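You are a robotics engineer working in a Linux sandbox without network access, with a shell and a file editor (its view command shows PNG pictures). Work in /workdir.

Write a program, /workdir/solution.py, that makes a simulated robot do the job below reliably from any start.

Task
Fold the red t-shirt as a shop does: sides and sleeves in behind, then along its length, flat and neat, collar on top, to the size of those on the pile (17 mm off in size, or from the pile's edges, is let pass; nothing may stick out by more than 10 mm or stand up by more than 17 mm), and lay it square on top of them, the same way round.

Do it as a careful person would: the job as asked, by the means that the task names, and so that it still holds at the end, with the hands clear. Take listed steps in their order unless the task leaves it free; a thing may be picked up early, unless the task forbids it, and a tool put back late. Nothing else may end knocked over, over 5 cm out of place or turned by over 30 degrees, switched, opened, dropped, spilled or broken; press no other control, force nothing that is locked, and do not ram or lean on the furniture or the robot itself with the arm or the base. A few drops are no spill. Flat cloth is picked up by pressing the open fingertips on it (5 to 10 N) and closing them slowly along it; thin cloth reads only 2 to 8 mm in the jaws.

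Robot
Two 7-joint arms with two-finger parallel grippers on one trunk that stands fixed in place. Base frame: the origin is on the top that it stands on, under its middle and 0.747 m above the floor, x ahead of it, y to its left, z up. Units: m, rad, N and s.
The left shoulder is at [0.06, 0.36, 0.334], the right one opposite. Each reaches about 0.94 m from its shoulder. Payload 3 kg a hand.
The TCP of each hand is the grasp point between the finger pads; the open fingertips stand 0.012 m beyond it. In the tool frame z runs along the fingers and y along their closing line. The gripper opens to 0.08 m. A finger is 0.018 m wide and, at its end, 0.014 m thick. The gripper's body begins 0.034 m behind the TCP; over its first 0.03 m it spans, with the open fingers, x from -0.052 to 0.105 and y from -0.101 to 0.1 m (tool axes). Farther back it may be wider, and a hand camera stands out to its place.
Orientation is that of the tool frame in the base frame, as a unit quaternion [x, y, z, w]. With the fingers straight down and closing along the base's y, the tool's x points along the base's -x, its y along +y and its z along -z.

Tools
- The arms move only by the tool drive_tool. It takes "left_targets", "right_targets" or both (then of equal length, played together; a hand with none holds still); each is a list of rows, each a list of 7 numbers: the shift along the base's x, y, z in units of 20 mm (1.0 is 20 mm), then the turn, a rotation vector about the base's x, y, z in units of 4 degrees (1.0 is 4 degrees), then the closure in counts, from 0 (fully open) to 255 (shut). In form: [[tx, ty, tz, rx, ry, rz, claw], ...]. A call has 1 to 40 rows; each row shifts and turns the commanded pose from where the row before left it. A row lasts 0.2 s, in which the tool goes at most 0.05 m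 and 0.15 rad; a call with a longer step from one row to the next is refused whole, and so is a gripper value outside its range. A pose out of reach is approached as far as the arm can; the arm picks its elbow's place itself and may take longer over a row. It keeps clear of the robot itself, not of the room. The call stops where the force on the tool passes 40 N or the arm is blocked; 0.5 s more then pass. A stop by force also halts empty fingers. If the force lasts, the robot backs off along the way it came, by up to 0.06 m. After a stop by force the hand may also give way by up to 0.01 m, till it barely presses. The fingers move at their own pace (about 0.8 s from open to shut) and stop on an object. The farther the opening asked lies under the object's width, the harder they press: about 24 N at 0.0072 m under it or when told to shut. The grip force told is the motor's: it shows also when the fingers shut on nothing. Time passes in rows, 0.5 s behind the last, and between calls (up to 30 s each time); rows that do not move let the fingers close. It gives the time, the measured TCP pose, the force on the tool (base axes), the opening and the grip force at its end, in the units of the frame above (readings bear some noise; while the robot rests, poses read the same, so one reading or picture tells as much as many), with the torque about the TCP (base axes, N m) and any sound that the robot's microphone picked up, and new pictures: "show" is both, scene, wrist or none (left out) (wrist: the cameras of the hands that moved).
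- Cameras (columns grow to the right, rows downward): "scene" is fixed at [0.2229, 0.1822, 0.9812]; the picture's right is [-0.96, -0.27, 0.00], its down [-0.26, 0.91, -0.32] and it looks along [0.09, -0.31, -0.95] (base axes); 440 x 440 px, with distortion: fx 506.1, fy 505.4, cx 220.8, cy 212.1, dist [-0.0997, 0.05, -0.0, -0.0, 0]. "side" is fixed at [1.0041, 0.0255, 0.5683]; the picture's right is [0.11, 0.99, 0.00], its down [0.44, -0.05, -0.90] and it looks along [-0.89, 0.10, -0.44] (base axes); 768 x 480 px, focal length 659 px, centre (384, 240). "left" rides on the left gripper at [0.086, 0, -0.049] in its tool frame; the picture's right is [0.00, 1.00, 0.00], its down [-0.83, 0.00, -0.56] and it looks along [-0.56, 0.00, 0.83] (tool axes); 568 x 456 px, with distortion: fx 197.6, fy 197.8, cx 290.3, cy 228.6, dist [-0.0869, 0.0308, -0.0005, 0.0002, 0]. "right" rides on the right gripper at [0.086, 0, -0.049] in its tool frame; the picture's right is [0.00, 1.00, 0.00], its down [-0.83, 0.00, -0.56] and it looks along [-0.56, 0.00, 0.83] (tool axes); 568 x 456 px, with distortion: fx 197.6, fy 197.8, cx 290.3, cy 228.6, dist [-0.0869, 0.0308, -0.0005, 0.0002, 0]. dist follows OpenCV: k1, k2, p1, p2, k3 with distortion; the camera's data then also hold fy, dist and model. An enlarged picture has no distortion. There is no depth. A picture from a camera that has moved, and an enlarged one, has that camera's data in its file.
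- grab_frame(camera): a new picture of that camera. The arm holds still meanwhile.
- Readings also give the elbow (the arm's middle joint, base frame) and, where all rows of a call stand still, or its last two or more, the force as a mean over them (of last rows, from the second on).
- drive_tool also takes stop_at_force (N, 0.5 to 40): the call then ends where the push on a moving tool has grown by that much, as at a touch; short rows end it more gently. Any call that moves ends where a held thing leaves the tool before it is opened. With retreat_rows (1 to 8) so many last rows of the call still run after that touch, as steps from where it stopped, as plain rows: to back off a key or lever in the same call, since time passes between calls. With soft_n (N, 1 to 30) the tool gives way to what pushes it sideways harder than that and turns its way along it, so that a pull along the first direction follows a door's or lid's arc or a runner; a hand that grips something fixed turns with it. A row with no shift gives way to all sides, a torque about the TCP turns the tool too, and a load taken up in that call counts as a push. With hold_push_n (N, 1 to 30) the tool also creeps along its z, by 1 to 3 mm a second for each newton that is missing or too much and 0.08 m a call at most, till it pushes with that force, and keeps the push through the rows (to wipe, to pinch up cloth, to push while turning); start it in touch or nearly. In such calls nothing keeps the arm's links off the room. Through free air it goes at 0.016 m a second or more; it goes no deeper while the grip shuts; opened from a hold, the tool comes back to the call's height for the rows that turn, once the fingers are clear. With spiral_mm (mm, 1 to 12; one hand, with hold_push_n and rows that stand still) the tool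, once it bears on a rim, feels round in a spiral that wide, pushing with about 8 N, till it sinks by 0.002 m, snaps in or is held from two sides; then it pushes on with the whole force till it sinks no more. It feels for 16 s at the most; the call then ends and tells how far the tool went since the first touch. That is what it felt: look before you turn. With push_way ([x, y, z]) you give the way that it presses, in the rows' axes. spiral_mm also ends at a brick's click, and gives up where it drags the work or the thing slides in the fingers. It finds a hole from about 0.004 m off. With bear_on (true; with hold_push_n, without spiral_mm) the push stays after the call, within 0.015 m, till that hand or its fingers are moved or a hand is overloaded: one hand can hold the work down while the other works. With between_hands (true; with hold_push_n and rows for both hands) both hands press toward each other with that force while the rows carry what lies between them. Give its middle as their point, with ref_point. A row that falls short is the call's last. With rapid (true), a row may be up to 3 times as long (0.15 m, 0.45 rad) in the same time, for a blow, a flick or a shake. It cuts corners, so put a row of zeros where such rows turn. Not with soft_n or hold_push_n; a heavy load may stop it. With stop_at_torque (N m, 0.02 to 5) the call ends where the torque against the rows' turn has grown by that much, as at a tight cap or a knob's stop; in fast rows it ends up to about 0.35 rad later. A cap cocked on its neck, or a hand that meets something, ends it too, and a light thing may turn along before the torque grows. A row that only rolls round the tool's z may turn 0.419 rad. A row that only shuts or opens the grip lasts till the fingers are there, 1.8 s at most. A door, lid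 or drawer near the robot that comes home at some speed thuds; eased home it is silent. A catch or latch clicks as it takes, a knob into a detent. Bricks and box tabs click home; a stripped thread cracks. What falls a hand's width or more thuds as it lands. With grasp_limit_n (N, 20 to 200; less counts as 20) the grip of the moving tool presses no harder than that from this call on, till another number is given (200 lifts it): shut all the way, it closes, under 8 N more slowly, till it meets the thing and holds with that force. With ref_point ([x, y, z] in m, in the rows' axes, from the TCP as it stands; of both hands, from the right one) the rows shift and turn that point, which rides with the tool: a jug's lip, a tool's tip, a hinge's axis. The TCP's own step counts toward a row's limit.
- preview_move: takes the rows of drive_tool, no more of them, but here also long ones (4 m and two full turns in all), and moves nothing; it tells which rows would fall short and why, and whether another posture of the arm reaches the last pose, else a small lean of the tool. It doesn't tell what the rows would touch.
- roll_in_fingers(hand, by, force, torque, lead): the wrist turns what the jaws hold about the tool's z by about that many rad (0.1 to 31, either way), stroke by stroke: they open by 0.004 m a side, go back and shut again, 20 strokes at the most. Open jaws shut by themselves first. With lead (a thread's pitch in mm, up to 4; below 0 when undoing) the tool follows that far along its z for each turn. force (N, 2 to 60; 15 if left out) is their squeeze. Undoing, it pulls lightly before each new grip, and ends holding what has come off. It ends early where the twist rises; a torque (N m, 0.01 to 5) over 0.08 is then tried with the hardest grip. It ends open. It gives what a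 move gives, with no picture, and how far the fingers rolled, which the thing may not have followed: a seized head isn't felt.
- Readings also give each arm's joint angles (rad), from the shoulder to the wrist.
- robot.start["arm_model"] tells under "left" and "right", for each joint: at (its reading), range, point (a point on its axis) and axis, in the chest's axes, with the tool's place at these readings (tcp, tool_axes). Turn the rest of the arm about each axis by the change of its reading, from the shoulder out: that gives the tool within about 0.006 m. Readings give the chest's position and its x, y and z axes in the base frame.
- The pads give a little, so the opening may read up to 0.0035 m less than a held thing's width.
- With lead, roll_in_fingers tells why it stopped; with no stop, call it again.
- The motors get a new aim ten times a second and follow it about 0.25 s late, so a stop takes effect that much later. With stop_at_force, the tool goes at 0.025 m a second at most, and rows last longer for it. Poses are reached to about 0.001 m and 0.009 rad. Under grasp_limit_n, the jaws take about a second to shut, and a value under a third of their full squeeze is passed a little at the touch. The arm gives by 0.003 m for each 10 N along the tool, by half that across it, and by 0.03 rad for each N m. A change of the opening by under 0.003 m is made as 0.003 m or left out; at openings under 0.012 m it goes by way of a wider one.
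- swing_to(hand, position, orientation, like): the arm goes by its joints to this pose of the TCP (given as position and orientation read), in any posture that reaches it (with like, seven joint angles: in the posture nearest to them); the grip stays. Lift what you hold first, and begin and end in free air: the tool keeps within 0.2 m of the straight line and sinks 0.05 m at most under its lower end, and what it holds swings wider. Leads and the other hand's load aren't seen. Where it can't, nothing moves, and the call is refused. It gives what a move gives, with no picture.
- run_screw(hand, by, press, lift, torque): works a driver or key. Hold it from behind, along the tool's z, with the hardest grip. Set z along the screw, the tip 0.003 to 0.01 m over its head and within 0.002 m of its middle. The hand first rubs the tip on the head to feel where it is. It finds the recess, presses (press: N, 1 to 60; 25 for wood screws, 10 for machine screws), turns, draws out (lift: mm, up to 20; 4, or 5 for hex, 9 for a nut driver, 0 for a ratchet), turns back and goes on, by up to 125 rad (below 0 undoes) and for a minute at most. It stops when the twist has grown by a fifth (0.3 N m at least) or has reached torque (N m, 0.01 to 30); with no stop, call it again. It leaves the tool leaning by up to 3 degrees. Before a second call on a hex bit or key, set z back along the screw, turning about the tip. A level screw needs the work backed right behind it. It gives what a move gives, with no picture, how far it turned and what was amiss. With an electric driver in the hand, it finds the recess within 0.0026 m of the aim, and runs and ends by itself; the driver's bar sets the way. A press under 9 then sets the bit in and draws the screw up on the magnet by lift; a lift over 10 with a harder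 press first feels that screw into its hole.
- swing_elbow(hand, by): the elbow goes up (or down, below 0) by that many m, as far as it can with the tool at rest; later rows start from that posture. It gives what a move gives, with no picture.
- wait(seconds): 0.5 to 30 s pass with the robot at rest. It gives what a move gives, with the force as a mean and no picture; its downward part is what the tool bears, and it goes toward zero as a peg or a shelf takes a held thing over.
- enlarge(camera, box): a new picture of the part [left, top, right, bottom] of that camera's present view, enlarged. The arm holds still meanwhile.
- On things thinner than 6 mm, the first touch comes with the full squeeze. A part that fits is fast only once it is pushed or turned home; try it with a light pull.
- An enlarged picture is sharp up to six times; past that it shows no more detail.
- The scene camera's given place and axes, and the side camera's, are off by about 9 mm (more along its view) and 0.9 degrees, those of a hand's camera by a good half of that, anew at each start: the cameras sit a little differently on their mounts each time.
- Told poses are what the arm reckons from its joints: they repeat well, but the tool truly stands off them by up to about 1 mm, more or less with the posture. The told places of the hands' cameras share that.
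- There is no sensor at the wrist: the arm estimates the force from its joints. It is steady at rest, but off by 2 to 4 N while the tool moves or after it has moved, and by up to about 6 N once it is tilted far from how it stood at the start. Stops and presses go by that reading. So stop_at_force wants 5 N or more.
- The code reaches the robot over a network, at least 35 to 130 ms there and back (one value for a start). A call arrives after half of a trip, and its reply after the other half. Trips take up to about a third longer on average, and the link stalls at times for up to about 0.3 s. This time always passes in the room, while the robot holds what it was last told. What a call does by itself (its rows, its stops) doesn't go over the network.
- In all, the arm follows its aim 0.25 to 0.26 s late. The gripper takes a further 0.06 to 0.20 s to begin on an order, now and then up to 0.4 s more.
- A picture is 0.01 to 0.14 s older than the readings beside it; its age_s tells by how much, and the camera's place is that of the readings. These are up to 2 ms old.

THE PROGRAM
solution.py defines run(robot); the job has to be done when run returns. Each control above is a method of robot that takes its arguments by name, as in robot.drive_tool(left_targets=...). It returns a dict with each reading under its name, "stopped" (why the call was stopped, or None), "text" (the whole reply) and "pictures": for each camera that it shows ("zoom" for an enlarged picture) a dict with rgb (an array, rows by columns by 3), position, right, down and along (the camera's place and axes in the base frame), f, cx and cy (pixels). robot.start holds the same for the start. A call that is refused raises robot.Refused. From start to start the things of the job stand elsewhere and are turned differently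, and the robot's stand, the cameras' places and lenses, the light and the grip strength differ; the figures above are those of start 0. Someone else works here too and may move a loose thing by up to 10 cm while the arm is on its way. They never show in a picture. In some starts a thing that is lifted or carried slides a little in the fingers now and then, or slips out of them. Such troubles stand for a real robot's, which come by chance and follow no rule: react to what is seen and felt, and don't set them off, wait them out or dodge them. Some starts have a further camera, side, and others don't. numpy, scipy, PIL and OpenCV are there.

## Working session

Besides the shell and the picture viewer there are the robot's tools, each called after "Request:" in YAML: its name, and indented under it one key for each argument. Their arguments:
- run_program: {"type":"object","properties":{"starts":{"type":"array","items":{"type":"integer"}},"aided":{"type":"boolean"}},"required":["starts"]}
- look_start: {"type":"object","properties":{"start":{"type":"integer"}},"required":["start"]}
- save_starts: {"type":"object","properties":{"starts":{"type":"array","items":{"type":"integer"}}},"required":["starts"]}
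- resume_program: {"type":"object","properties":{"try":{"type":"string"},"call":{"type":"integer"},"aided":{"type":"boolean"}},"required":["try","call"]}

Start 0 reads:
t: 0.0
left_position: [0.5046, 0.3209, 0.2842]
left_orientation: [0.001, 1.0, 0.0, 0.0]
left_ft_force: [0.0, 0.0, 0.0]
left_ft_torque: [0.0, 0.0, 0.0]
left_opening: 0.08
left_gripper_force: 0.1
left_joint angles: [0.072, -0.244, 0.016, 2.471, 0.003, 0.913, 0.084]
left_elbow: [0.0639, 0.3578, 0.6611]
right_position: [0.5609, -0.1257, 0.3146]
right_orientation: [0.0, 1.0, 0.0, 0.0]
right_ft_force: [0.0, 0.0, 0.0]
right_ft_torque: [0.0, 0.0, 0.0]
right_opening: 0.08
right_gripper_force: 0.0
right_joint angles: [0.325, 0.033, 0.113, 2.073, -0.005, 1.035, 0.442]
right_elbow: [0.1448, -0.3221, 0.647]
chest position: [-0.0001, 0.0002, 0.3341]
chest axes: [[1.0, -0.0002, 0.0], [0.0002, 1.0, 0.0], [0.0, 0.0, 1.0]]
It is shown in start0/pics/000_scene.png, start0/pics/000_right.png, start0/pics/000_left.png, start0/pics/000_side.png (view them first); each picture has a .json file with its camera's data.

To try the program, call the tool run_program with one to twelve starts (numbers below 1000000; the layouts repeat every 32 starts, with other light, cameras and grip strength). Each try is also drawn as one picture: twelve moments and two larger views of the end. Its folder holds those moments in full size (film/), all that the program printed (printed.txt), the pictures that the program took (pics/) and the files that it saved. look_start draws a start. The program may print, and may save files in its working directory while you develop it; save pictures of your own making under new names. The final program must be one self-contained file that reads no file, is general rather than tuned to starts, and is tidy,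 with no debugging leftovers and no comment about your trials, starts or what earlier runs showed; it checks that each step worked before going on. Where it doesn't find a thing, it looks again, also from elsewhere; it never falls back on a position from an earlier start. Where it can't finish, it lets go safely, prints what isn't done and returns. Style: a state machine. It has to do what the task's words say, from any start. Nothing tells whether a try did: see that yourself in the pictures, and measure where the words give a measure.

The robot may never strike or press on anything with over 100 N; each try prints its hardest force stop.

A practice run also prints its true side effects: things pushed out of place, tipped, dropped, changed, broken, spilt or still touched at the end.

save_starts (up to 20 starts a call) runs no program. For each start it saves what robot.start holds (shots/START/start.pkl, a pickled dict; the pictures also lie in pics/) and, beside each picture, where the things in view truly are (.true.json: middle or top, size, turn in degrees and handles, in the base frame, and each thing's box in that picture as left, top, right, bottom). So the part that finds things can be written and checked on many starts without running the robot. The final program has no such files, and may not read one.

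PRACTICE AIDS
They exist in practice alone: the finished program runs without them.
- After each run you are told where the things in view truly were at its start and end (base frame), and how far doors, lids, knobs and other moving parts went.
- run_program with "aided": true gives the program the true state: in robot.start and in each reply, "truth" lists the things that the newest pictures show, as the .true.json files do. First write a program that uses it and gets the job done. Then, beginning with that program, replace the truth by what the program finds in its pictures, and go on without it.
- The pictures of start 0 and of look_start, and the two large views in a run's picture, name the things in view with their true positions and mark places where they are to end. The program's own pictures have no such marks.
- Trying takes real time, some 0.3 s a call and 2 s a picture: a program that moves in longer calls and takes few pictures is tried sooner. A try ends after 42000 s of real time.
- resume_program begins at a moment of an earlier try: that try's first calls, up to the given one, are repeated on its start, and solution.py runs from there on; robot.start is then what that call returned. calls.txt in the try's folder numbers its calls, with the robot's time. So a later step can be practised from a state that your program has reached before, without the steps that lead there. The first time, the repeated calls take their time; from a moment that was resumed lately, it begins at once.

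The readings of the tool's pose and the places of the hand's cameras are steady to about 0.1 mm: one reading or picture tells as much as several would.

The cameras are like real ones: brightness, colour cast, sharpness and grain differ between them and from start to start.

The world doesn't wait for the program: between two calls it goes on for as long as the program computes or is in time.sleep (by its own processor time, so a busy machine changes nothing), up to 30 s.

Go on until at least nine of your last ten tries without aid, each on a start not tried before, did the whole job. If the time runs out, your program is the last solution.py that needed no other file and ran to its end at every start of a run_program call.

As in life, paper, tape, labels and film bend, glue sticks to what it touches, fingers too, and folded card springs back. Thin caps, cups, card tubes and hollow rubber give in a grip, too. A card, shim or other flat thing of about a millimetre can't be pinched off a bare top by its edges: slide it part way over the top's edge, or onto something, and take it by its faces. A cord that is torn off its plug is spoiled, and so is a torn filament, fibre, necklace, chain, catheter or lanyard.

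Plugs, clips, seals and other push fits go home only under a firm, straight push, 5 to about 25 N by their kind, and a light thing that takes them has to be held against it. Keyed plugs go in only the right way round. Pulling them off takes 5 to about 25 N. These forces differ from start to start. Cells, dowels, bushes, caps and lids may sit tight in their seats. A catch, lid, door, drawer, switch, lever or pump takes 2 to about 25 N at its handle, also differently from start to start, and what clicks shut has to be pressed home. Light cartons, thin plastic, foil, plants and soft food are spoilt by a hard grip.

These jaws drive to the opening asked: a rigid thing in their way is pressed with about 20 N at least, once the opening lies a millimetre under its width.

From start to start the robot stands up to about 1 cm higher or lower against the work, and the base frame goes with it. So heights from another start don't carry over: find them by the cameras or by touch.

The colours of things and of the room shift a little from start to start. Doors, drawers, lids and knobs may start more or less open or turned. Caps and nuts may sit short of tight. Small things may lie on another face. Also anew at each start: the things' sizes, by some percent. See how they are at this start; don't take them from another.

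```bash
cd /workdir; ls -laR . | head -60; for f in start0/pics/*.json; do echo $f; cat $f; echo; done; nproc; free -g; python3 -V
```

```text
.:
total 16
drwxr-xr-x  4 agent agent 4096 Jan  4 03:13 .
drwxr-xr-x 22 root  root  4096 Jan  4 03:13 ..
drwxr-xr-x  2 agent agent 4096 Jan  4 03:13 pics
drwxr-xr-x  3 agent agent 4096 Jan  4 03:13 start0

./pics:
total 8
drwxr-xr-x 2 agent agent 4096 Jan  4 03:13 .
drwxr-xr-x 4 agent agent 4096 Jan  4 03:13 ..

./start0:
total 12
drwxr-xr-x 3 agent agent 4096 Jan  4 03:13 .
drwxr-xr-x 4 agent agent 4096 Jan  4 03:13 ..
drwxr-xr-x 2 agent agent 4096 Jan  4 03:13 pics

./start0/pics:
total 1404
drwxr-xr-x 2 agent agent   4096 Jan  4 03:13 .
drwxr-xr-x 3 agent agent   4096 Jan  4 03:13 ..
-rw-r--r-- 1 agent agent    272 Jan  1  1970 000_left.json
-rw-r--r-- 1 agent agent 367138 Jan  1  1970 000_left.png
-rw-r--r-- 1 agent agent    276 Jan  1  1970 000_right.json
-rw-r--r-- 1 agent agent 287934 Jan  1  1970 000_right.png
-rw-r--r-- 1 agent agent    270 Jan  1  1970 000_scene.json
-rw-r--r-- 1 agent agent 259559 Jan  1  1970 000_scene.png
-rw-r--r-- 1 agent agent    197 Jan  1  1970 000_side.json
-rw-r--r-- 1 agent agent 488232 Jan  1  1970 000_side.png
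start0/pics/000_left.json
{"position": [0.4205, 0.3207, 0.3328], "right": [0.0003, 1.0, -0.0009], "down": [0.8265, 0.0003, 0.563], "along": [0.563, -0.0011, -0.8265], "f": 197.6, "cx": 290.3, "cy": 228.6, "fy": 197.8, "dist": [-0.0869, 0.0308, -0.0005, 0.0002, 0], "model": "radial", "age_s": 0.02}
start0/pics/000_right.json
{"position": [0.4755, -0.1253, 0.363], "right": [-0.0003, 1.0, -0.0016], "down": [0.8268, 0.0012, 0.5625], "along": [0.5625, -0.0011, -0.8268], "f": 197.6, "cx": 290.3, "cy": 228.6, "fy": 197.8, "dist": [-0.0869, 0.0308, -0.0005, 0.0002, 0], "model": "radial", "age_s": 0.034}
start0/pics/000_scene.json
{"position": [0.2229, 0.1822, 0.9812], "right": [-0.9621, -0.2725, 0.0], "down": [-0.258, 0.9108, -0.3223], "along": [0.0878, -0.3101, -0.9466], "f": 506.1, "cx": 220.8, "cy": 212.1, "fy": 505.4, "dist": [-0.0997, 0.05, -0.0, -0.0, 0], "model": "radial", "age_s": 0.022}
start0/pics/000_side.json
{"position": [1.0041, 0.0255, 0.5683], "right": [0.1081, 0.9941, 0.0], "down": [0.4423, -0.0481, -0.8956], "along": [-0.8903, 0.0968, -0.4449], "f": 659.4, "cx": 384.0, "cy": 240.0, "age_s": 0.043}
2
               total        used        free      shared  buff/cache   available
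Mem:               3           0           3           0           0           3
Swap:              0           0           0
Python 3.13.15
```

View /workdir/start0/pics/000_scene.png

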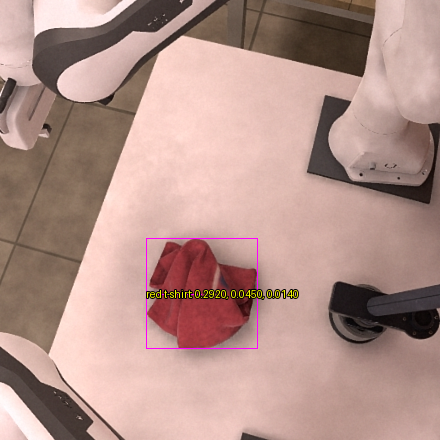

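View /workdir/start0/pics/000_side.png

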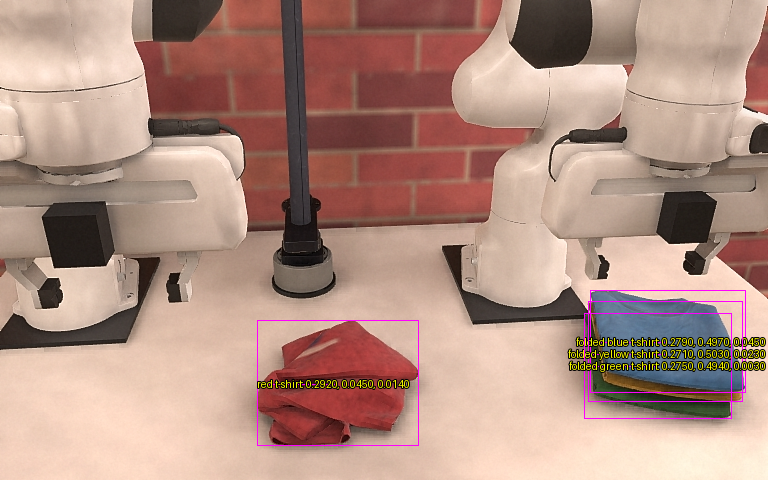

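View /workdir/start0/pics/000_left.png

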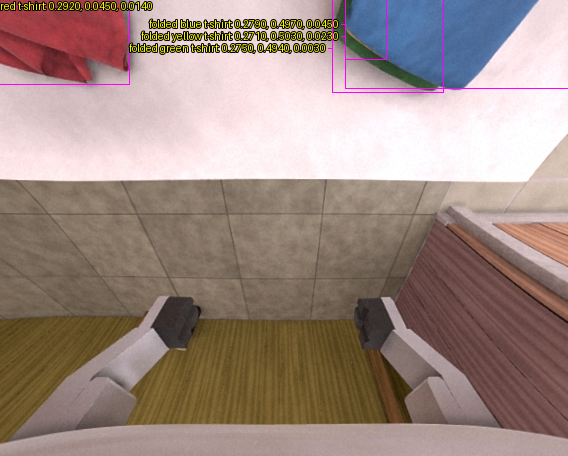

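View /workdir/start0/pics/000_right.png

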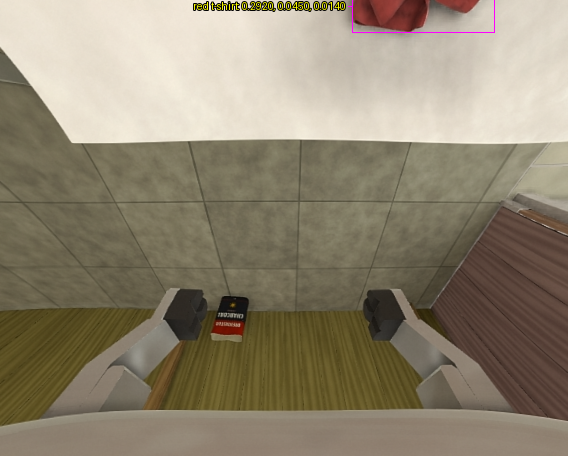

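Request:
save_starts:
  starts: [0,1,2,3,4,5,6,7,8,9,10,11,12,13,14,15]

```text
shots/0: start.pkl, pics/000_scene.true.json, pics/000_right.true.json, pics/000_left.true.json, pics/000_side.true.json
shots/1: start.pkl, pics/000_scene.true.json, pics/000_right.true.json, pics/000_left.true.json, pics/000_side.true.json
shots/2: start.pkl, pics/000_scene.true.json, pics/000_right.true.json, pics/000_left.true.json, pics/000_side.true.json
shots/3: start.pkl, pics/000_scene.true.json, pics/000_right.true.json, pics/000_left.true.json, pics/000_side.true.json
shots/4: start.pkl, pics/000_scene.true.json, pics/000_right.true.json, pics/000_left.true.json, pics/000_side.true.json
shots/5: start.pkl, pics/000_scene.true.json, pics/000_right.true.json, pics/000_left.true.json, pics/000_side.true.json
shots/6: start.pkl, pics/000_scene.true.json, pics/000_right.true.json, pics/000_left.true.json, pics/000_side.true.json
shots/7: start.pkl, pics/000_scene.true.json, pics/000_right.true.json, pics/000_left.true.json, pics/000_side.true.json
shots/8: start.pkl, pics/000_scene.true.json, pics/000_right.true.json, pics/000_left.true.json, pics/000_side.true.json
shots/9: start.pkl, pics/000_scene.true.json, pics/000_right.true.json, pics/000_left.true.json, pics/000_side.true.json
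shots/10: start.pkl, pics/000_scene.true.json, pics/000_right.true.json, pics/000_left.true.json, pics/000_side.true.json
shots/11: start.pkl, pics/000_scene.true.json, pics/000_right.true.json, pics/000_left.true.json, pics/000_side.true.json
shots/12: start.pkl, pics/000_scene.true.json, pics/000_right.true.json, pics/000_left.true.json, pics/000_side.true.json
shots/13: start.pkl, pics/000_scene.true.json, pics/000_right.true.json, pics/000_left.true.json, pics/000_side.true.json
shots/14: start.pkl, pics/000_scene.true.json, pics/000_right.true.json, pics/000_left.true.json, pics/000_side.true.json
shots/15: start.pkl, pics/000_scene.true.json, pics/000_right.true.json, pics/000_left.true.json, pics/000_side.true.json
```

Request:
look_start:
  start: 1

```text
t: 0.0
left_position: [0.3401, 0.5236, 0.2832]
left_orientation: [0.0, 1.0, 0.0, 0.0]
left_ft_force: [0.0, 0.0, 0.0]
left_ft_torque: [0.0, 0.0, 0.0]
left_opening: 0.0801
left_gripper_force: 0.1
left_joint angles: [-0.576, -0.661, 0.047, 2.819, 0.035, 0.984, -0.557]
left_elbow: [-0.0459, 0.2859, 0.634]
right_position: [0.6416, 0.003, 0.287]
right_orientation: [0.001, 1.0, 0.0, 0.0]
right_ft_force: [0.0, 0.0, 0.0]
right_ft_torque: [0.0, 0.0, 0.0]
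right_opening: 0.0801
right_gripper_force: 0.0
right_joint angles: [0.497, 0.463, 0.073, 1.543, -0.037, 1.138, 0.581]
right_elbow: [0.246, -0.2521, 0.5801]
chest position: [-0.0002, 0.0001, 0.3341]
chest axes: [[1.0, -0.0002, 0.0], [0.0002, 1.0, 0.0], [0.0, 0.0, 1.0]]
pictures: runs/002_start1/pics/000_scene.png, runs/002_start1/pics/000_right.png, runs/002_start1/pics/000_left.png, runs/002_start1/pics/000_side.png
```

Request:
save_starts:
  starts: [16,17,18,19,20,21,22,23,24,25,26,27,28,29,30,31]

```text
shots/16: start.pkl, pics/000_scene.true.json, pics/000_right.true.json, pics/000_left.true.json, pics/000_side.true.json
shots/17: start.pkl, pics/000_scene.true.json, pics/000_right.true.json, pics/000_left.true.json, pics/000_side.true.json
shots/18: start.pkl, pics/000_scene.true.json, pics/000_right.true.json, pics/000_left.true.json, pics/000_side.true.json
shots/19: start.pkl, pics/000_scene.true.json, pics/000_right.true.json, pics/000_left.true.json, pics/000_side.true.json
shots/20: start.pkl, pics/000_scene.true.json, pics/000_right.true.json, pics/000_left.true.json, pics/000_side.true.json
shots/21: start.pkl, pics/000_scene.true.json, pics/000_right.true.json, pics/000_left.true.json, pics/000_side.true.json
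shots/22: start.pkl, pics/000_scene.true.json, pics/000_right.true.json, pics/000_left.true.json, pics/000_side.true.json
shots/23: start.pkl, pics/000_scene.true.json, pics/000_right.true.json, pics/000_left.true.json, pics/000_side.true.json
shots/24: start.pkl, pics/000_scene.true.json, pics/000_right.true.json, pics/000_left.true.json, pics/000_side.true.json
shots/25: start.pkl, pics/000_scene.true.json, pics/000_right.true.json, pics/000_left.true.json, pics/000_side.true.json
shots/26: start.pkl, pics/000_scene.true.json, pics/000_right.true.json, pics/000_left.true.json, pics/000_side.true.json
shots/27: start.pkl, pics/000_scene.true.json, pics/000_right.true.json, pics/000_left.true.json, pics/000_side.true.json
shots/28: start.pkl, pics/000_scene.true.json, pics/000_right.true.json, pics/000_left.true.json, pics/000_side.true.json
shots/29: start.pkl, pics/000_scene.true.json, pics/000_right.true.json, pics/000_left.true.json, pics/000_side.true.json
shots/30: start.pkl, pics/000_scene.true.json, pics/000_right.true.json, pics/000_left.true.json, pics/000_side.true.json
shots/31: start.pkl, pics/000_scene.true.json, pics/000_right.true.json, pics/000_left.true.json, pics/000_side.true.json
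```

```bash
cd /workdir; cat shots/0/pics/000_scene.true.json; echo; cat shots/0/pics/000_side.true.json; echo; python3 -c "
import pickle,pprint
d=pickle.load(open('shots/0/start.pkl','rb'))
for k,v in d.items():
    if k=='pictures':
        for c,p in v.items(): print(c,{a:(b if a!='rgb' else b.shape) for a,b in p.items()})
    else: print(k, repr(v))
"; pip list 2>/dev/null; which gcc g++ cc clang
```

```text
{"time_s": 0.0, "things": [{"name": "red t-shirt", "centre": [0.292, 0.045, 0.014], "corners": [[0.248, 0.13, 0.009], [0.209, -0.028, 0.003], [0.391, -0.037, -0.002], [0.385, 0.107, 0.008]], "top_z": 0.058, "own_corners": [[0.328, 0.087, -0.004], [0.291, 0.038, -0.006], [0.236, 0.087, -0.006], [0.38, -0.041, -0.006]], "lies_open": 0.22, "neck": [0.265, -0.006, -0.005], "box": [146, 238, 257, 348]}, {"name": "folded blue t-shirt", "centre": [0.279, 0.497, 0.045], "size": [0.189, 0.229, 0.021], "yaw": 71.0, "tilt": 0, "foot_top_z": [0.034, 0.055]}, {"name": "folded yellow t-shirt", "centre": [0.271, 0.503, 0.023], "size": [0.189, 0.229, 0.021], "yaw": 72.0, "tilt": 0, "foot_top_z": [0.011, 0.036]}, {"name": "folded green t-shirt", "centre": [0.275, 0.494, 0.003], "size": [0.189, 0.229, 0.021], "yaw": 70.0, "tilt": 0, "foot_top_z": [-0.01, 0.015]}]}
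{"time_s": 0.0, "things": [{"name": "red t-shirt", "centre": [0.292, 0.045, 0.014], "corners": [[0.248, 0.13, 0.009], [0.209, -0.028, 0.003], [0.391, -0.037, -0.002], [0.385, 0.107, 0.008]], "top_z": 0.058, "own_corners": [[0.328, 0.087, -0.004], [0.291, 0.038, -0.006], [0.236, 0.087, -0.006], [0.38, -0.041, -0.006]], "lies_open": 0.22, "neck": [0.265, -0.006, -0.005], "box": [257, 320, 418, 445]}, {"name": "folded blue t-shirt", "centre": [0.279, 0.497, 0.045], "size": [0.189, 0.229, 0.021], "yaw": 71.0, "tilt": 0, "foot_top_z": [0.034, 0.055], "box": [590, 290, 745, 392]}, {"name": "folded yellow t-shirt", "centre": [0.271, 0.503, 0.023], "size": [0.189, 0.229, 0.021], "yaw": 72.0, "tilt": 0, "foot_top_z": [0.011, 0.036], "box": [588, 301, 742, 401]}, {"name": "folded green t-shirt", "centre": [0.275, 0.494, 0.003], "size": [0.189, 0.229, 0.021], "yaw": 70.0, "tilt": 0, "foot_top_z": [-0.01, 0.015], "box": [584, 313, 731, 418]}]}
stopped None
text 't: 0.0\nleft_position: [0.5046, 0.3209, 0.2842]\nleft_orientation: [0.001, 1.0, 0.0, 0.0]\nleft_ft_force: [0.0, 0.0, 0.0]\nleft_ft_torque: [0.0, 0.0, 0.0]\nleft_opening: 0.08\nleft_gripper_force: 0.1\nleft_joint angles: [0.072, -0.244, 0.016, 2.471, 0.003, 0.913, 0.084]\nleft_elbow: [0.0639, 0.3578, 0.6611]\nright_position: [0.5609, -0.1257, 0.3146]\nright_orientation: [0.0, 1.0, 0.0, 0.0]\nright_ft_force: [0.0, 0.0, 0.0]\nright_ft_torque: [0.0, 0.0, 0.0]\nright_opening: 0.08\nright_gripper_force: 0.0\nright_joint angles: [0.325, 0.033, 0.113, 2.073, -0.005, 1.035, 0.442]\nright_elbow: [0.1448, -0.3221, 0.647]\nchest position: [-0.0001, 0.0002, 0.3341]\nchest axes: [[1.0, -0.0002, 0.0], [0.0002, 1.0, 0.0], [0.0, 0.0, 1.0]]'
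t 0.0
left_position [0.5046, 0.3209, 0.2842]
left_orientation [0.001, 1.0, 0.0, 0.0]
left_ft_force [0.0, 0.0, 0.0]
left_ft_torque [0.0, 0.0, 0.0]
left_opening 0.08
left_gripper_force 0.1
left_joint angles [0.072, -0.244, 0.016, 2.471, 0.003, 0.913, 0.084]
left_elbow [0.0639, 0.3578, 0.6611]
right_position [0.5609, -0.1257, 0.3146]
right_orientation [0.0, 1.0, 0.0, 0.0]
right_ft_force [0.0, 0.0, 0.0]
right_ft_torque [0.0, 0.0, 0.0]
right_opening 0.08
right_gripper_force 0.0
right_joint angles [0.325, 0.033, 0.113, 2.073, -0.005, 1.035, 0.442]
right_elbow [0.1448, -0.3221, 0.647]
chest position [-0.0001, 0.0002, 0.3341]
chest axes [[1.0, -0.0002, 0.0], [0.0002, 1.0, 0.0], [0.0, 0.0, 1.0]]
scene {'position': array([0.2229, 0.1822, 0.9812]), 'right': array([-0.9621, -0.2725,  0.    ]), 'down': array([-0.258 ,  0.9108, -0.3223]), 'along': array([ 0.0878, -0.3101, -0.9466]), 'f': 506.1, 'cx': 220.8, 'cy': 212.1, 'fy': 505.4, 'dist': array([-0.0997,  0.05  , -0.    , -0.    ,  0.    ]), 'model': 'radial', 'age_s': 0.022, 'rgb': (440, 440, 3)}
right {'position': array([ 0.4755, -0.1253,  0.363 ]), 'right': array([-3.0e-04,  1.0e+00, -1.6e-03]), 'down': array([0.8268, 0.0012, 0.5625]), 'along': array([ 0.5625, -0.0011, -0.8268]), 'f': 197.6, 'cx': 290.3, 'cy': 228.6, 'fy': 197.8, 'dist': array([-0.0869,  0.0308, -0.0005,  0.0002,  0.    ]), 'model': 'radial', 'age_s': 0.034, 'rgb': (456, 568, 3)}
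left {'position': array([0.4205, 0.3207, 0.3328]), 'right': array([ 3.e-04,  1.e+00, -9.e-04]), 'down': array([8.265e-01, 3.000e-04, 5.630e-01]), 'along': array([ 0.563 , -0.0011, -0.8265]), 'f': 197.6, 'cx': 290.3, 'cy': 228.6, 'fy': 197.8, 'dist': array([-0.0869,  0.0308, -0.0005,  0.0002,  0.    ]), 'model': 'radial', 'age_s': 0.02, 'rgb': (456, 568, 3)}
side {'position': array([1.0041, 0.0255, 0.5683]), 'right': array([0.1081, 0.9941, 0.    ]), 'down': array([ 0.4423, -0.0481, -0.8956]), 'along': array([-0.8903,  0.0968, -0.4449]), 'f': 659.4, 'cx': 384.0, 'cy': 240.0, 'age_s': 0.043, 'rgb': (480, 768, 3)}
arm_model {'left': {'at': [0.07138, -0.24365, 0.01588, 2.47191, 0.00419, 0.91298, 0.08325], 'range': [[-2.86234, 2.86234], [-1.72788, 1.72788], [-2.86234, 2.86234], [0.10472, 3.03687], [-2.86234, 2.86234], [-0.57596, 3.12414], [-3.64774, 2.07694]], 'point': [[0.06, 0.36, 0.0], [0.06, 0.36, 0.0], [-0.016, 0.3654, 0.3067], [0.0637, 0.3584, 0.3266], [0.4168, 0.3283, 0.1572], [0.4168, 0.3283, 0.1572], [0.5045, 0.321, 0.0503]], 'axis': [[0.0, 0.0, -1.0], [0.0713, 0.9975, 0.0], [0.2407, -0.0172, -0.9705], [0.0867, 0.9962, 0.0038], [-0.7888, 0.0663, 0.6111], [0.0841, 0.9965, 0.0005], [-0.0003, -0.0005, 1.0]], 'slides': [False, False, False, False, False, False, False], 'tcp': [0.5046, 0.321, -0.0497], 'tool_axes': [[-1.0, 0.001, -0.0003], [0.001, 1.0, 0.0005], [0.0003, 0.0005, -1.0]]}, 'right': {'at': [0.32446, 0.03351, 0.11414, 2.07415, -0.00471, 1.03446, 0.44122], 'range': [[-2.86234, 2.86234], [-1.72788, 1.72788], [-2.86234, 2.86234], [0.10472, 3.03687], [-2.86234, 2.86234], [-0.57596, 3.12414], [-3.64774, 2.07694]], 'point': [[0.06, -0.36, 0.0], [0.06, -0.36, 0.0], [0.07, -0.3566, 0.3159], [0.1447, -0.3216, 0.3131], [0.4815, -0.1631, 0.1877], [0.4815, -0.1631, 0.1877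], [0.561, -0.1256, 0.0806]], 'axis': [[0.0, 0.0, 1.0], [-0.3187, 0.9478, 0.0], [0.0318, 0.0107, 0.9994], [-0.4246, 0.9054, 0.0038], [0.7773, 0.3667, -0.5113], [-0.4268, 0.9044, -0.0002], [-0.0002, -0.0003, -1.0]], 'slides': [False, False, False, False, False, False, False], 'tcp': [0.561, -0.1257, -0.0194], 'tool_axes': [[-1.0, 0.0003, 0.0002], [0.0003, 1.0, -0.0003], [-0.0002, -0.0003, -1.0]]}}which: no gcc in (/usr/local/sbin:/usr/local/bin:/usr/sbin:/usr/bin:/sbin:/bin)
which: no g++ in (/usr/local/sbin:/usr/local/bin:/usr/sbin:/usr/bin:/sbin:/bin)
which: no cc in (/usr/local/sbin:/usr/local/bin:/usr/sbin:/usr/bin:/sbin:/bin)
which: no clang in (/usr/local/sbin:/usr/local/bin:/usr/sbin:/usr/bin:/sbin:/bin)
```

```bash
cd /workdir; python3 - <<'E'
import pickle,json,numpy as np,cv2,sys,pkgutil
print([m.name for m in pkgutil.iter_modules() if 'site-packages' in str(m.module_finder)])
import scipy; print(np.__version__, scipy.__version__, cv2.__version__)
ims=[];sd=[]
for s in range(32):
    d=pickle.load(open(f'shots/{s}/start.pkl','rb'))
    P=d['pictures']
    th={}
    for c in P:
        for t in json.load(open(f'shots/{s}/pics/000_{c}.true.json'))['things']: th[t['name']]=t
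    r=th.get('red t-shirt')
    print(s,list(P),P['scene']['position'],P['scene']['along'],P['scene']['f'],P['scene']['rgb'].shape,d['left_position'],d['right_position'])
    print('    ',r and (r['centre'],r['lies_open'],r['top_z']),[(k[7:-8],t['centre'],t['size'],t['yaw'],t['foot_top_z']) for k,t in th.items() if k!='red t-shirt'])
    im=cv2.resize(P['scene']['rgb'],(330,330),interpolation=cv2.INTER_AREA).copy(); cv2.putText(im,str(s),(5,25),0,0.8,(255,255,0),2); ims.append(im)
    if 'side' in P:
        im=cv2.resize(P['side']['rgb'],(384,240),interpolation=cv2.INTER_AREA).copy()
    else: im=np.zeros((240,384,3),np.uint8)
    cv2.putText(im,str(s),(5,25),0,0.8,(255,255,0),2); sd.append(im)
import os; os.makedirs('v',exist_ok=True)
for k in range(2):
    cv2.imwrite(f'v/scene{k}.png',np.vstack([np.hstack(ims[k*16+4*i:k*16+4*i+4]) for i in range(4)])[:,:,::-1])
    cv2.imwrite(f'v/side{k}.png',np.vstack([np.hstack(sd[k*16+4*i:k*16+4*i+4]) for i in range(4)])[:,:,::-1])
E
```

```text
['OpenGL', 'PIL', 'absl', 'etils', 'fsspec', 'glfw', 'importlib_resources', 'mujoco', 'numpy', 'scipy', 'typing_extensions', 'zipp']
2.3.5 1.16.1 4.12.0
0 ['scene', 'right', 'left', 'side'] [0.2229 0.1822 0.9812] [ 0.0878 -0.3101 -0.9466] 506.1 (440, 440, 3) [0.5046, 0.3209, 0.2842] [0.5609, -0.1257, 0.3146]
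     ([0.292, 0.045, 0.014], 0.22, 0.058) [('blue', [0.279, 0.497, 0.045], [0.189, 0.229, 0.021], 71.0, [0.034, 0.055]), ('yellow', [0.271, 0.503, 0.023], [0.189, 0.229, 0.021], 72.0, [0.011, 0.036]), ('green', [0.275, 0.494, 0.003], [0.189, 0.229, 0.021], 70.0, [-0.01, 0.015])]
1 ['scene', 'right', 'left', 'side'] [0.0921 0.4206 0.9906] [ 0.2368 -0.4366 -0.8679] 518.4 (440, 440, 3) [0.3401, 0.5236, 0.2832] [0.6416, 0.003, 0.287]
     ([0.221, 0.137, 0.02], 0.22, 0.063) [('blue', [0.216, 0.567, 0.05], [0.189, 0.229, 0.021], 83.0, [0.039, 0.06])]
2 ['scene', 'right', 'left', 'side'] [ 0.3724 -0.002   1.0025] [-0.3503 -0.0115 -0.9366] 540.9 (440, 440, 3) [0.4816, 0.2111, 0.3158] [0.5261, -0.2231, 0.2713]
     ([0.213, -0.05, 0.017], 0.22, 0.06) [('blue', [0.4, 0.418, 0.047], [0.189, 0.229, 0.021], 72.0, [0.036, 0.057]), ('yellow', [0.391, 0.425, 0.026], [0.189, 0.229, 0.021], 73.0, [0.013, 0.038]), ('green', [0.396, 0.419, 0.005], [0.189, 0.229, 0.021], 70.0, [-0.007, 0.017])]
3 ['scene', 'right', 'left', 'side'] [0.1144 0.3237 0.9846] [ 0.1432 -0.4153 -0.8983] 539.8 (440, 440, 3) [0.481, 0.4493, 0.2669] [0.5237, -0.0799, 0.2754]
     ([0.212, 0.062, 0.018], 0.22, 0.061) [('blue', [0.334, 0.395, 0.048], [0.189, 0.229, 0.021], 63.0, [0.037, 0.058]), ('yellow', [0.327, 0.401, 0.027], [0.189, 0.229, 0.021], 65.0, [0.014, 0.039]), ('green', [0.33, 0.392, 0.006], [0.189, 0.229, 0.021], 62.0, [-0.007, 0.018])]
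4 ['scene', 'right', 'left', 'side'] [ 0.3455 -0.0983  1.0233] [-0.3136  0.0848 -0.9457] 540.9 (440, 440, 3) [0.524, 0.0884, 0.3081] [0.4652, -0.3756, 0.2676]
     ([0.212, -0.065, 0.018], 0.22, 0.061) [('blue', [0.342, -0.422, 0.048], [0.189, 0.229, 0.021], -82.0, [0.038, 0.059]), ('yellow', [0.353, -0.425, 0.027], [0.189, 0.229, 0.021], -81.0, [0.015, 0.04]), ('green', [0.347, -0.423, 0.007], [0.189, 0.229, 0.021], -84.0, [-0.006, 0.019])]
5 ['scene', 'right', 'left', 'side'] [0.0579 0.3708 0.9965] [ 0.2294 -0.3636 -0.9029] 480.4 (440, 440, 3) [0.4161, 0.4912, 0.3579] [0.6111, 0.0613, 0.2632]
     ([0.187, 0.141, 0.017], 0.22, 0.06) []
6 ['scene', 'right', 'left', 'side'] [ 0.099  -0.294   0.9533] [ 0.2308  0.4051 -0.8847] 493.8 (440, 440, 3) [0.6254, 0.056, 0.2681] [0.4017, -0.3225, 0.314]
     ([0.223, -0.053, 0.021], 0.22, 0.064) [('blue', [0.306, 0.247, 0.052], [0.189, 0.229, 0.021], 106.0, [0.041, 0.062]), ('yellow', [0.295, 0.241, 0.03], [0.189, 0.229, 0.021], 107.0, [0.018, 0.043])]
7 ['scene', 'right', 'left', 'side'] [ 0.0662 -0.2409  0.9916] [ 0.2192  0.258  -0.9409] 537.6 (440, 440, 3) [0.54, -0.0688, 0.2569] [0.4148, -0.4862, 0.3578]
     ([0.155, -0.117, 0.017], 0.22, 0.06) [('blue', [0.374, -0.514, 0.047], [0.189, 0.229, 0.021], -105.0, [0.037, 0.058]), ('yellow', [0.382, -0.517, 0.026], [0.189, 0.229, 0.021], -103.0, [0.014, 0.038]), ('green', [0.376, -0.509, 0.005], [0.189, 0.229, 0.021], -106.0, [-0.007, 0.018])]
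8 ['scene', 'right', 'left', 'side'] [0.1421 0.3944 0.9718] [ 0.1625 -0.4395 -0.8834] 540.9 (440, 440, 3) [0.4375, 0.5061, 0.3261] [0.533, -0.0233, 0.3086]
     ([0.248, 0.117, 0.021], 0.22, 0.064) [('blue', [0.229, 0.558, 0.051], [0.189, 0.229, 0.021], 63.0, [0.041, 0.062]), ('yellow', [0.223, 0.561, 0.03], [0.189, 0.229, 0.021], 64.0, [0.018, 0.043]), ('green', [0.226, 0.553, 0.01], [0.189, 0.229, 0.021], 62.0, [-0.003, 0.022])]
9 ['scene', 'right', 'left', 'side'] [0.1911 0.2609 1.0277] [ 0.08   -0.2411 -0.9672] 472.6 (440, 440, 3) [0.3751, 0.5573, 0.2752] [0.5359, 0.0617, 0.3066]
     ([0.252, 0.116, 0.019], 0.22, 0.062) [('blue', [0.193, 0.572, 0.049], [0.189, 0.229, 0.021], 83.0, [0.038, 0.059]), ('yellow', [0.183, 0.578, 0.028], [0.189, 0.229, 0.021], 84.0, [0.015, 0.04]), ('green', [0.189, 0.574, 0.007], [0.189, 0.229, 0.021], 82.0, [-0.005, 0.019])]
10 ['scene', 'right', 'left', 'side'] [0.176  0.3399 1.0324] [ 0.1193 -0.3648 -0.9234] 461.9 (440, 440, 3) [0.4535, 0.5015, 0.3585] [0.5904, 0.0071, 0.3178]
     ([0.216, 0.098, 0.018], 0.22, 0.061) [('blue', [0.304, 0.532, 0.049], [0.189, 0.229, 0.021], 82.0, [0.038, 0.059]), ('yellow', [0.291, 0.533, 0.027], [0.189, 0.229, 0.021], 83.0, [0.015, 0.04]), ('green', [0.297, 0.529, 0.007], [0.189, 0.229, 0.021], 81.0, [-0.006, 0.019])]
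11 ['scene', 'right', 'left', 'side'] [0.1927 0.3337 1.0069] [ 0.0776 -0.3195 -0.9444] 429.4 (440, 440, 3) [0.3579, 0.447, 0.2691] [0.5565, 0.0458, 0.3392]
     ([0.235, 0.182, 0.018], 0.22, 0.061) [('blue', [0.192, 0.569, 0.049], [0.189, 0.229, 0.021], 102.0, [0.038, 0.059]), ('yellow', [0.182, 0.572, 0.027], [0.189, 0.229, 0.021], 104.0, [0.015, 0.04]), ('green', [0.189, 0.566, 0.007], [0.189, 0.229, 0.021], 101.0, [-0.006, 0.019])]
12 ['scene', 'right', 'left', 'side'] [ 0.1024 -0.4519  1.317 ] [ 0.1504  0.3409 -0.928 ] 540.9 (440, 440, 3) [0.6001, -0.0285, 0.3005] [0.3705, -0.4331, 0.245]
     ([0.248, -0.149, 0.014], 0.22, 0.057) [('blue', [0.381, -0.523, 0.044], [0.189, 0.229, 0.021], -107.0, [0.033, 0.054]), ('green', [0.382, -0.518, 0.002], [0.189, 0.229, 0.021], -108.0, [-0.011, 0.014])]
13 ['scene', 'right', 'left', 'side'] [0.2277 0.3326 1.0258] [ 0.0453 -0.323  -0.9453] 443.7 (440, 440, 3) [0.4523, 0.5098, 0.2824] [0.5945, -0.0299, 0.2573]
     ([0.248, 0.168, 0.013], 0.22, 0.056) [('blue', [0.273, 0.456, 0.043], [0.189, 0.229, 0.021], 66.0, [0.032, 0.053]), ('yellow', [0.266, 0.459, 0.022], [0.189, 0.229, 0.021], 67.0, [0.009, 0.034]), ('green', [0.27, 0.45, 0.001], [0.189, 0.229, 0.021], 65.0, [-0.012, 0.013])]
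14 ['scene', 'right', 'left', 'side'] [0.5058 0.1111 1.0396] [-0.4442 -0.0626 -0.8937] 540.9 (440, 440, 3) [0.4722, 0.478, 0.2935] [0.5133, -0.0131, 0.2946]
     ([0.213, 0.057, 0.015], 0.22, 0.058) [('blue', [0.323, 0.487, 0.045], [0.189, 0.229, 0.021], 39.0, [0.035, 0.056]), ('yellow', [0.319, 0.496, 0.024], [0.189, 0.229, 0.021], 40.0, [0.012, 0.036]), ('green', [0.318, 0.486, 0.003], [0.189, 0.229, 0.021], 37.0, [-0.009, 0.016])]
15 ['scene', 'right', 'left', 'side'] [0.0913 0.2758 0.9752] [ 0.1918 -0.2831 -0.9397] 464.1 (440, 440, 3) [0.3688, 0.4265, 0.2476] [0.5435, 0.0891, 0.3012]
     ([0.171, 0.152, 0.015], 0.22, 0.058) [('blue', [0.189, 0.534, 0.045], [0.189, 0.229, 0.021], 63.0, [0.034, 0.055]), ('green', [0.186, 0.536, 0.003], [0.189, 0.229, 0.021], 61.0, [-0.01, 0.015])]
16 ['scene', 'right', 'left', 'side'] [0.3607 0.1358 1.0333] [-0.2821 -0.1506 -0.9475] 540.9 (440, 440, 3) [0.5581, 0.261, 0.2732] [0.6497, -0.1799, 0.2899]
     ([0.221, 0.026, 0.013], 0.22, 0.056) [('blue', [0.311, 0.449, 0.043], [0.189, 0.229, 0.021], 95.0, [0.033, 0.054]), ('yellow', [0.298, 0.445, 0.022], [0.189, 0.229, 0.021], 96.0, [0.01, 0.035]), ('green', [0.304, 0.44, 0.001], [0.189, 0.229, 0.021], 93.0, [-0.011, 0.014])]
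17 ['scene', 'right', 'left', 'side'] [0.1896 0.2695 1.065 ] [ 0.1861 -0.2525 -0.9495] 540.9 (440, 440, 3) [0.4499, 0.4989, 0.3571] [0.5733, 0.0018, 0.2909]
     ([0.199, 0.056, 0.019], 0.22, 0.062) [('blue', [0.408, 0.484, 0.049], [0.189, 0.229, 0.021], 30.0, [0.038, 0.059]), ('yellow', [0.404, 0.489, 0.028], [0.189, 0.229, 0.021], 32.0, [0.015, 0.04]), ('green', [0.403, 0.481, 0.007], [0.189, 0.229, 0.021], 29.0, [-0.006, 0.019])]
18 ['scene', 'right', 'left', 'side'] [0.2011 0.3649 1.0157] [ 0.0645 -0.3094 -0.9487] 399.2 (440, 440, 3) [0.3703, 0.4568, 0.2896] [0.6045, 0.0916, 0.2571]
     ([0.136, 0.124, 0.015], 0.22, 0.058) []
19 ['scene', 'right', 'left', 'side'] [ 0.5959 -0.2931  1.0378] [-0.5175  0.2297 -0.8242] 540.9 (440, 440, 3) [0.5577, -0.0461, 0.2773] [0.4411, -0.5409, 0.3049]
     ([0.194, -0.075, 0.022], 0.22, 0.065) [('blue', [0.212, -0.515, 0.052], [0.189, 0.229, 0.021], -57.0, [0.042, 0.062]), ('yellow', [0.222, -0.512, 0.031], [0.189, 0.229, 0.021], -56.0, [0.018, 0.043]), ('green', [0.214, -0.509, 0.01], [0.189, 0.229, 0.021], -58.0, [-0.002, 0.022])]
20 ['scene', 'right', 'left', 'side'] [ 0.3147 -0.3839  1.0464] [-0.2205  0.3607 -0.9062] 540.9 (440, 440, 3) [0.5429, -0.0119, 0.269] [0.4388, -0.5345, 0.3624]
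     ([0.202, -0.128, 0.021], 0.22, 0.064) [('blue', [0.301, -0.461, 0.052], [0.189, 0.229, 0.021], -108.0, [0.041, 0.062]), ('yellow', [0.308, -0.464, 0.03], [0.189, 0.229, 0.021], -107.0, [0.018, 0.043]), ('green', [0.303, -0.455, 0.01], [0.189, 0.229, 0.021], -109.0, [-0.003, 0.022])]
21 ['scene', 'right', 'left', 'side'] [ 0.1747 -0.4083  1.0405] [ 0.0823  0.3784 -0.922 ] 493.5 (440, 440, 3) [0.5559, -0.0199, 0.2741] [0.3724, -0.5724, 0.2936]
     ([0.221, -0.126, 0.019], 0.22, 0.062) [('blue', [0.183, -0.594, 0.049], [0.189, 0.229, 0.021], -84.0, [0.039, 0.06]), ('yellow', [0.194, -0.596, 0.028], [0.189, 0.229, 0.021], -82.0, [0.016, 0.04]), ('green', [0.188, -0.593, 0.007], [0.189, 0.229, 0.021], -85.0, [-0.005, 0.02])]
22 ['scene', 'right', 'left', 'side'] [0.0621 0.2232 0.9614] [ 0.205  -0.3936 -0.8961] 540.9 (440, 440, 3) [0.5617, 0.3245, 0.2891] [0.4835, -0.1959, 0.2511]
     ([0.226, 0.037, 0.014], 0.22, 0.057) [('blue', [0.293, 0.499, 0.044], [0.189, 0.229, 0.021], 67.0, [0.034, 0.055]), ('yellow', [0.286, 0.506, 0.023], [0.189, 0.229, 0.021], 68.0, [0.011, 0.036]), ('green', [0.289, 0.497, 0.003], [0.189, 0.229, 0.021], 65.0, [-0.01, 0.015])]
23 ['scene', 'right', 'left', 'side'] [0.0657 0.2853 0.9965] [ 0.2576 -0.3307 -0.9079] 533.6 (440, 440, 3) [0.4249, 0.4912, 0.2783] [0.5852, 0.0303, 0.3052]
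     ([0.286, 0.034, 0.022], 0.22, 0.065) [('blue', [0.35, 0.544, 0.052], [0.189, 0.229, 0.021], 91.0, [0.041, 0.062])]
24 ['scene', 'right', 'left', 'side'] [0.298  0.1731 1.02  ] [ 0.0412 -0.2913 -0.9557] 428.9 (440, 440, 3) [0.4675, 0.3082, 0.2914] [0.6292, -0.1387, 0.3451]
     ([0.301, 0.054, 0.014], 0.22, 0.057) [('blue', [0.287, 0.447, 0.045], [0.189, 0.229, 0.021], 60.0, [0.034, 0.055]), ('green', [0.284, 0.442, 0.003], [0.189, 0.229, 0.021], 58.0, [-0.01, 0.015])]
25 ['scene', 'right', 'left', 'side'] [0.0997 0.3019 0.9267] [ 0.2102 -0.4523 -0.8667] 540.9 (440, 440, 3) [0.5249, 0.2819, 0.298] [0.5657, -0.1373, 0.3192]
     ([0.249, 0.093, 0.016], 0.22, 0.059) [('blue', [0.299, 0.39, 0.046], [0.189, 0.229, 0.021], 105.0, [0.036, 0.057]), ('yellow', [0.287, 0.386, 0.025], [0.189, 0.229, 0.021], 106.0, [0.013, 0.038]), ('green', [0.294, 0.381, 0.005], [0.189, 0.229, 0.021], 103.0, [-0.008, 0.017])]
26 ['scene', 'right', 'left', 'side'] [ 0.4391 -0.2817  0.9895] [-0.3925  0.2386 -0.8883] 540.9 (440, 440, 3) [0.4852, -0.0042, 0.2654] [0.4088, -0.4329, 0.3265]
     ([0.218, -0.125, 0.014], 0.22, 0.057) [('blue', [0.244, -0.577, 0.044], [0.189, 0.229, 0.021], -59.0, [0.034, 0.055]), ('yellow', [0.254, -0.573, 0.023], [0.189, 0.229, 0.021], -58.0, [0.011, 0.036]), ('green', [0.246, -0.569, 0.002], [0.189, 0.229, 0.021], -61.0, [-0.01, 0.015])]
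27 ['scene', 'right', 'left', 'side'] [ 0.3914 -0.316   0.9773] [-0.3006  0.3291 -0.8952] 540.9 (440, 440, 3) [0.5575, 0.0511, 0.3233] [0.5127, -0.3625, 0.3445]
     ([0.2, -0.117, 0.012], 0.22, 0.055) [('blue', [0.296, 0.268, 0.042], [0.189, 0.229, 0.021], 101.0, [0.032, 0.052])]
28 ['scene', 'right', 'left', 'side'] [ 0.1742 -0.2232  0.9711] [ 0.1171  0.3965 -0.9105] 461.1 (440, 440, 3) [0.6224, 0.2177, 0.2602] [0.5661, -0.2652, 0.2523]
     ([0.217, -0.037, 0.016], 0.22, 0.059) [('blue', [0.388, 0.37, 0.046], [0.189, 0.229, 0.021], 53.0, [0.035, 0.056]), ('yellow', [0.382, 0.373, 0.025], [0.189, 0.229, 0.021], 54.0, [0.012, 0.037]), ('green', [0.384, 0.365, 0.004], [0.189, 0.229, 0.021], 51.0, [-0.009, 0.016])]
29 ['scene', 'right', 'left', 'side'] [ 0.3868 -0.0031  1.0445] [-0.3545  0.0256 -0.9347] 540.9 (440, 440, 3) [0.4916, 0.3568, 0.2755] [0.6076, -0.1141, 0.3254]
     ([0.219, 0.08, 0.021], 0.22, 0.064) []
30 ['scene', 'right', 'left', 'side'] [0.2346 0.1941 1.0035] [ 0.0382 -0.3979 -0.9166] 458.4 (440, 440, 3) [0.5923, 0.2086, 0.2686] [0.5715, -0.2561, 0.3086]
     ([0.215, -0.028, 0.018], 0.22, 0.061) [('blue', [0.388, 0.39, 0.049], [0.189, 0.229, 0.021], 70.0, [0.038, 0.059]), ('yellow', [0.38, 0.402, 0.027], [0.189, 0.229, 0.021], 71.0, [0.015, 0.04]), ('green', [0.384, 0.393, 0.007], [0.189, 0.229, 0.021], 68.0, [-0.006, 0.019])]
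31 ['scene', 'right', 'left', 'side'] [0.3814 0.2042 0.9729] [-0.2888 -0.2258 -0.9304] 540.9 (440, 440, 3) [0.5333, 0.2764, 0.2871] [0.5559, -0.091, 0.271]
     ([0.301, 0.019, 0.016], 0.22, 0.059) [('blue', [0.38, 0.415, 0.046], [0.189, 0.229, 0.021], 80.0, [0.036, 0.056]), ('yellow', [0.368, 0.418, 0.025], [0.189, 0.229, 0.021], 81.0, [0.012, 0.037]), ('green', [0.376, 0.414, 0.004], [0.189, 0.229, 0.021], 79.0, [-0.008, 0.016])]
```

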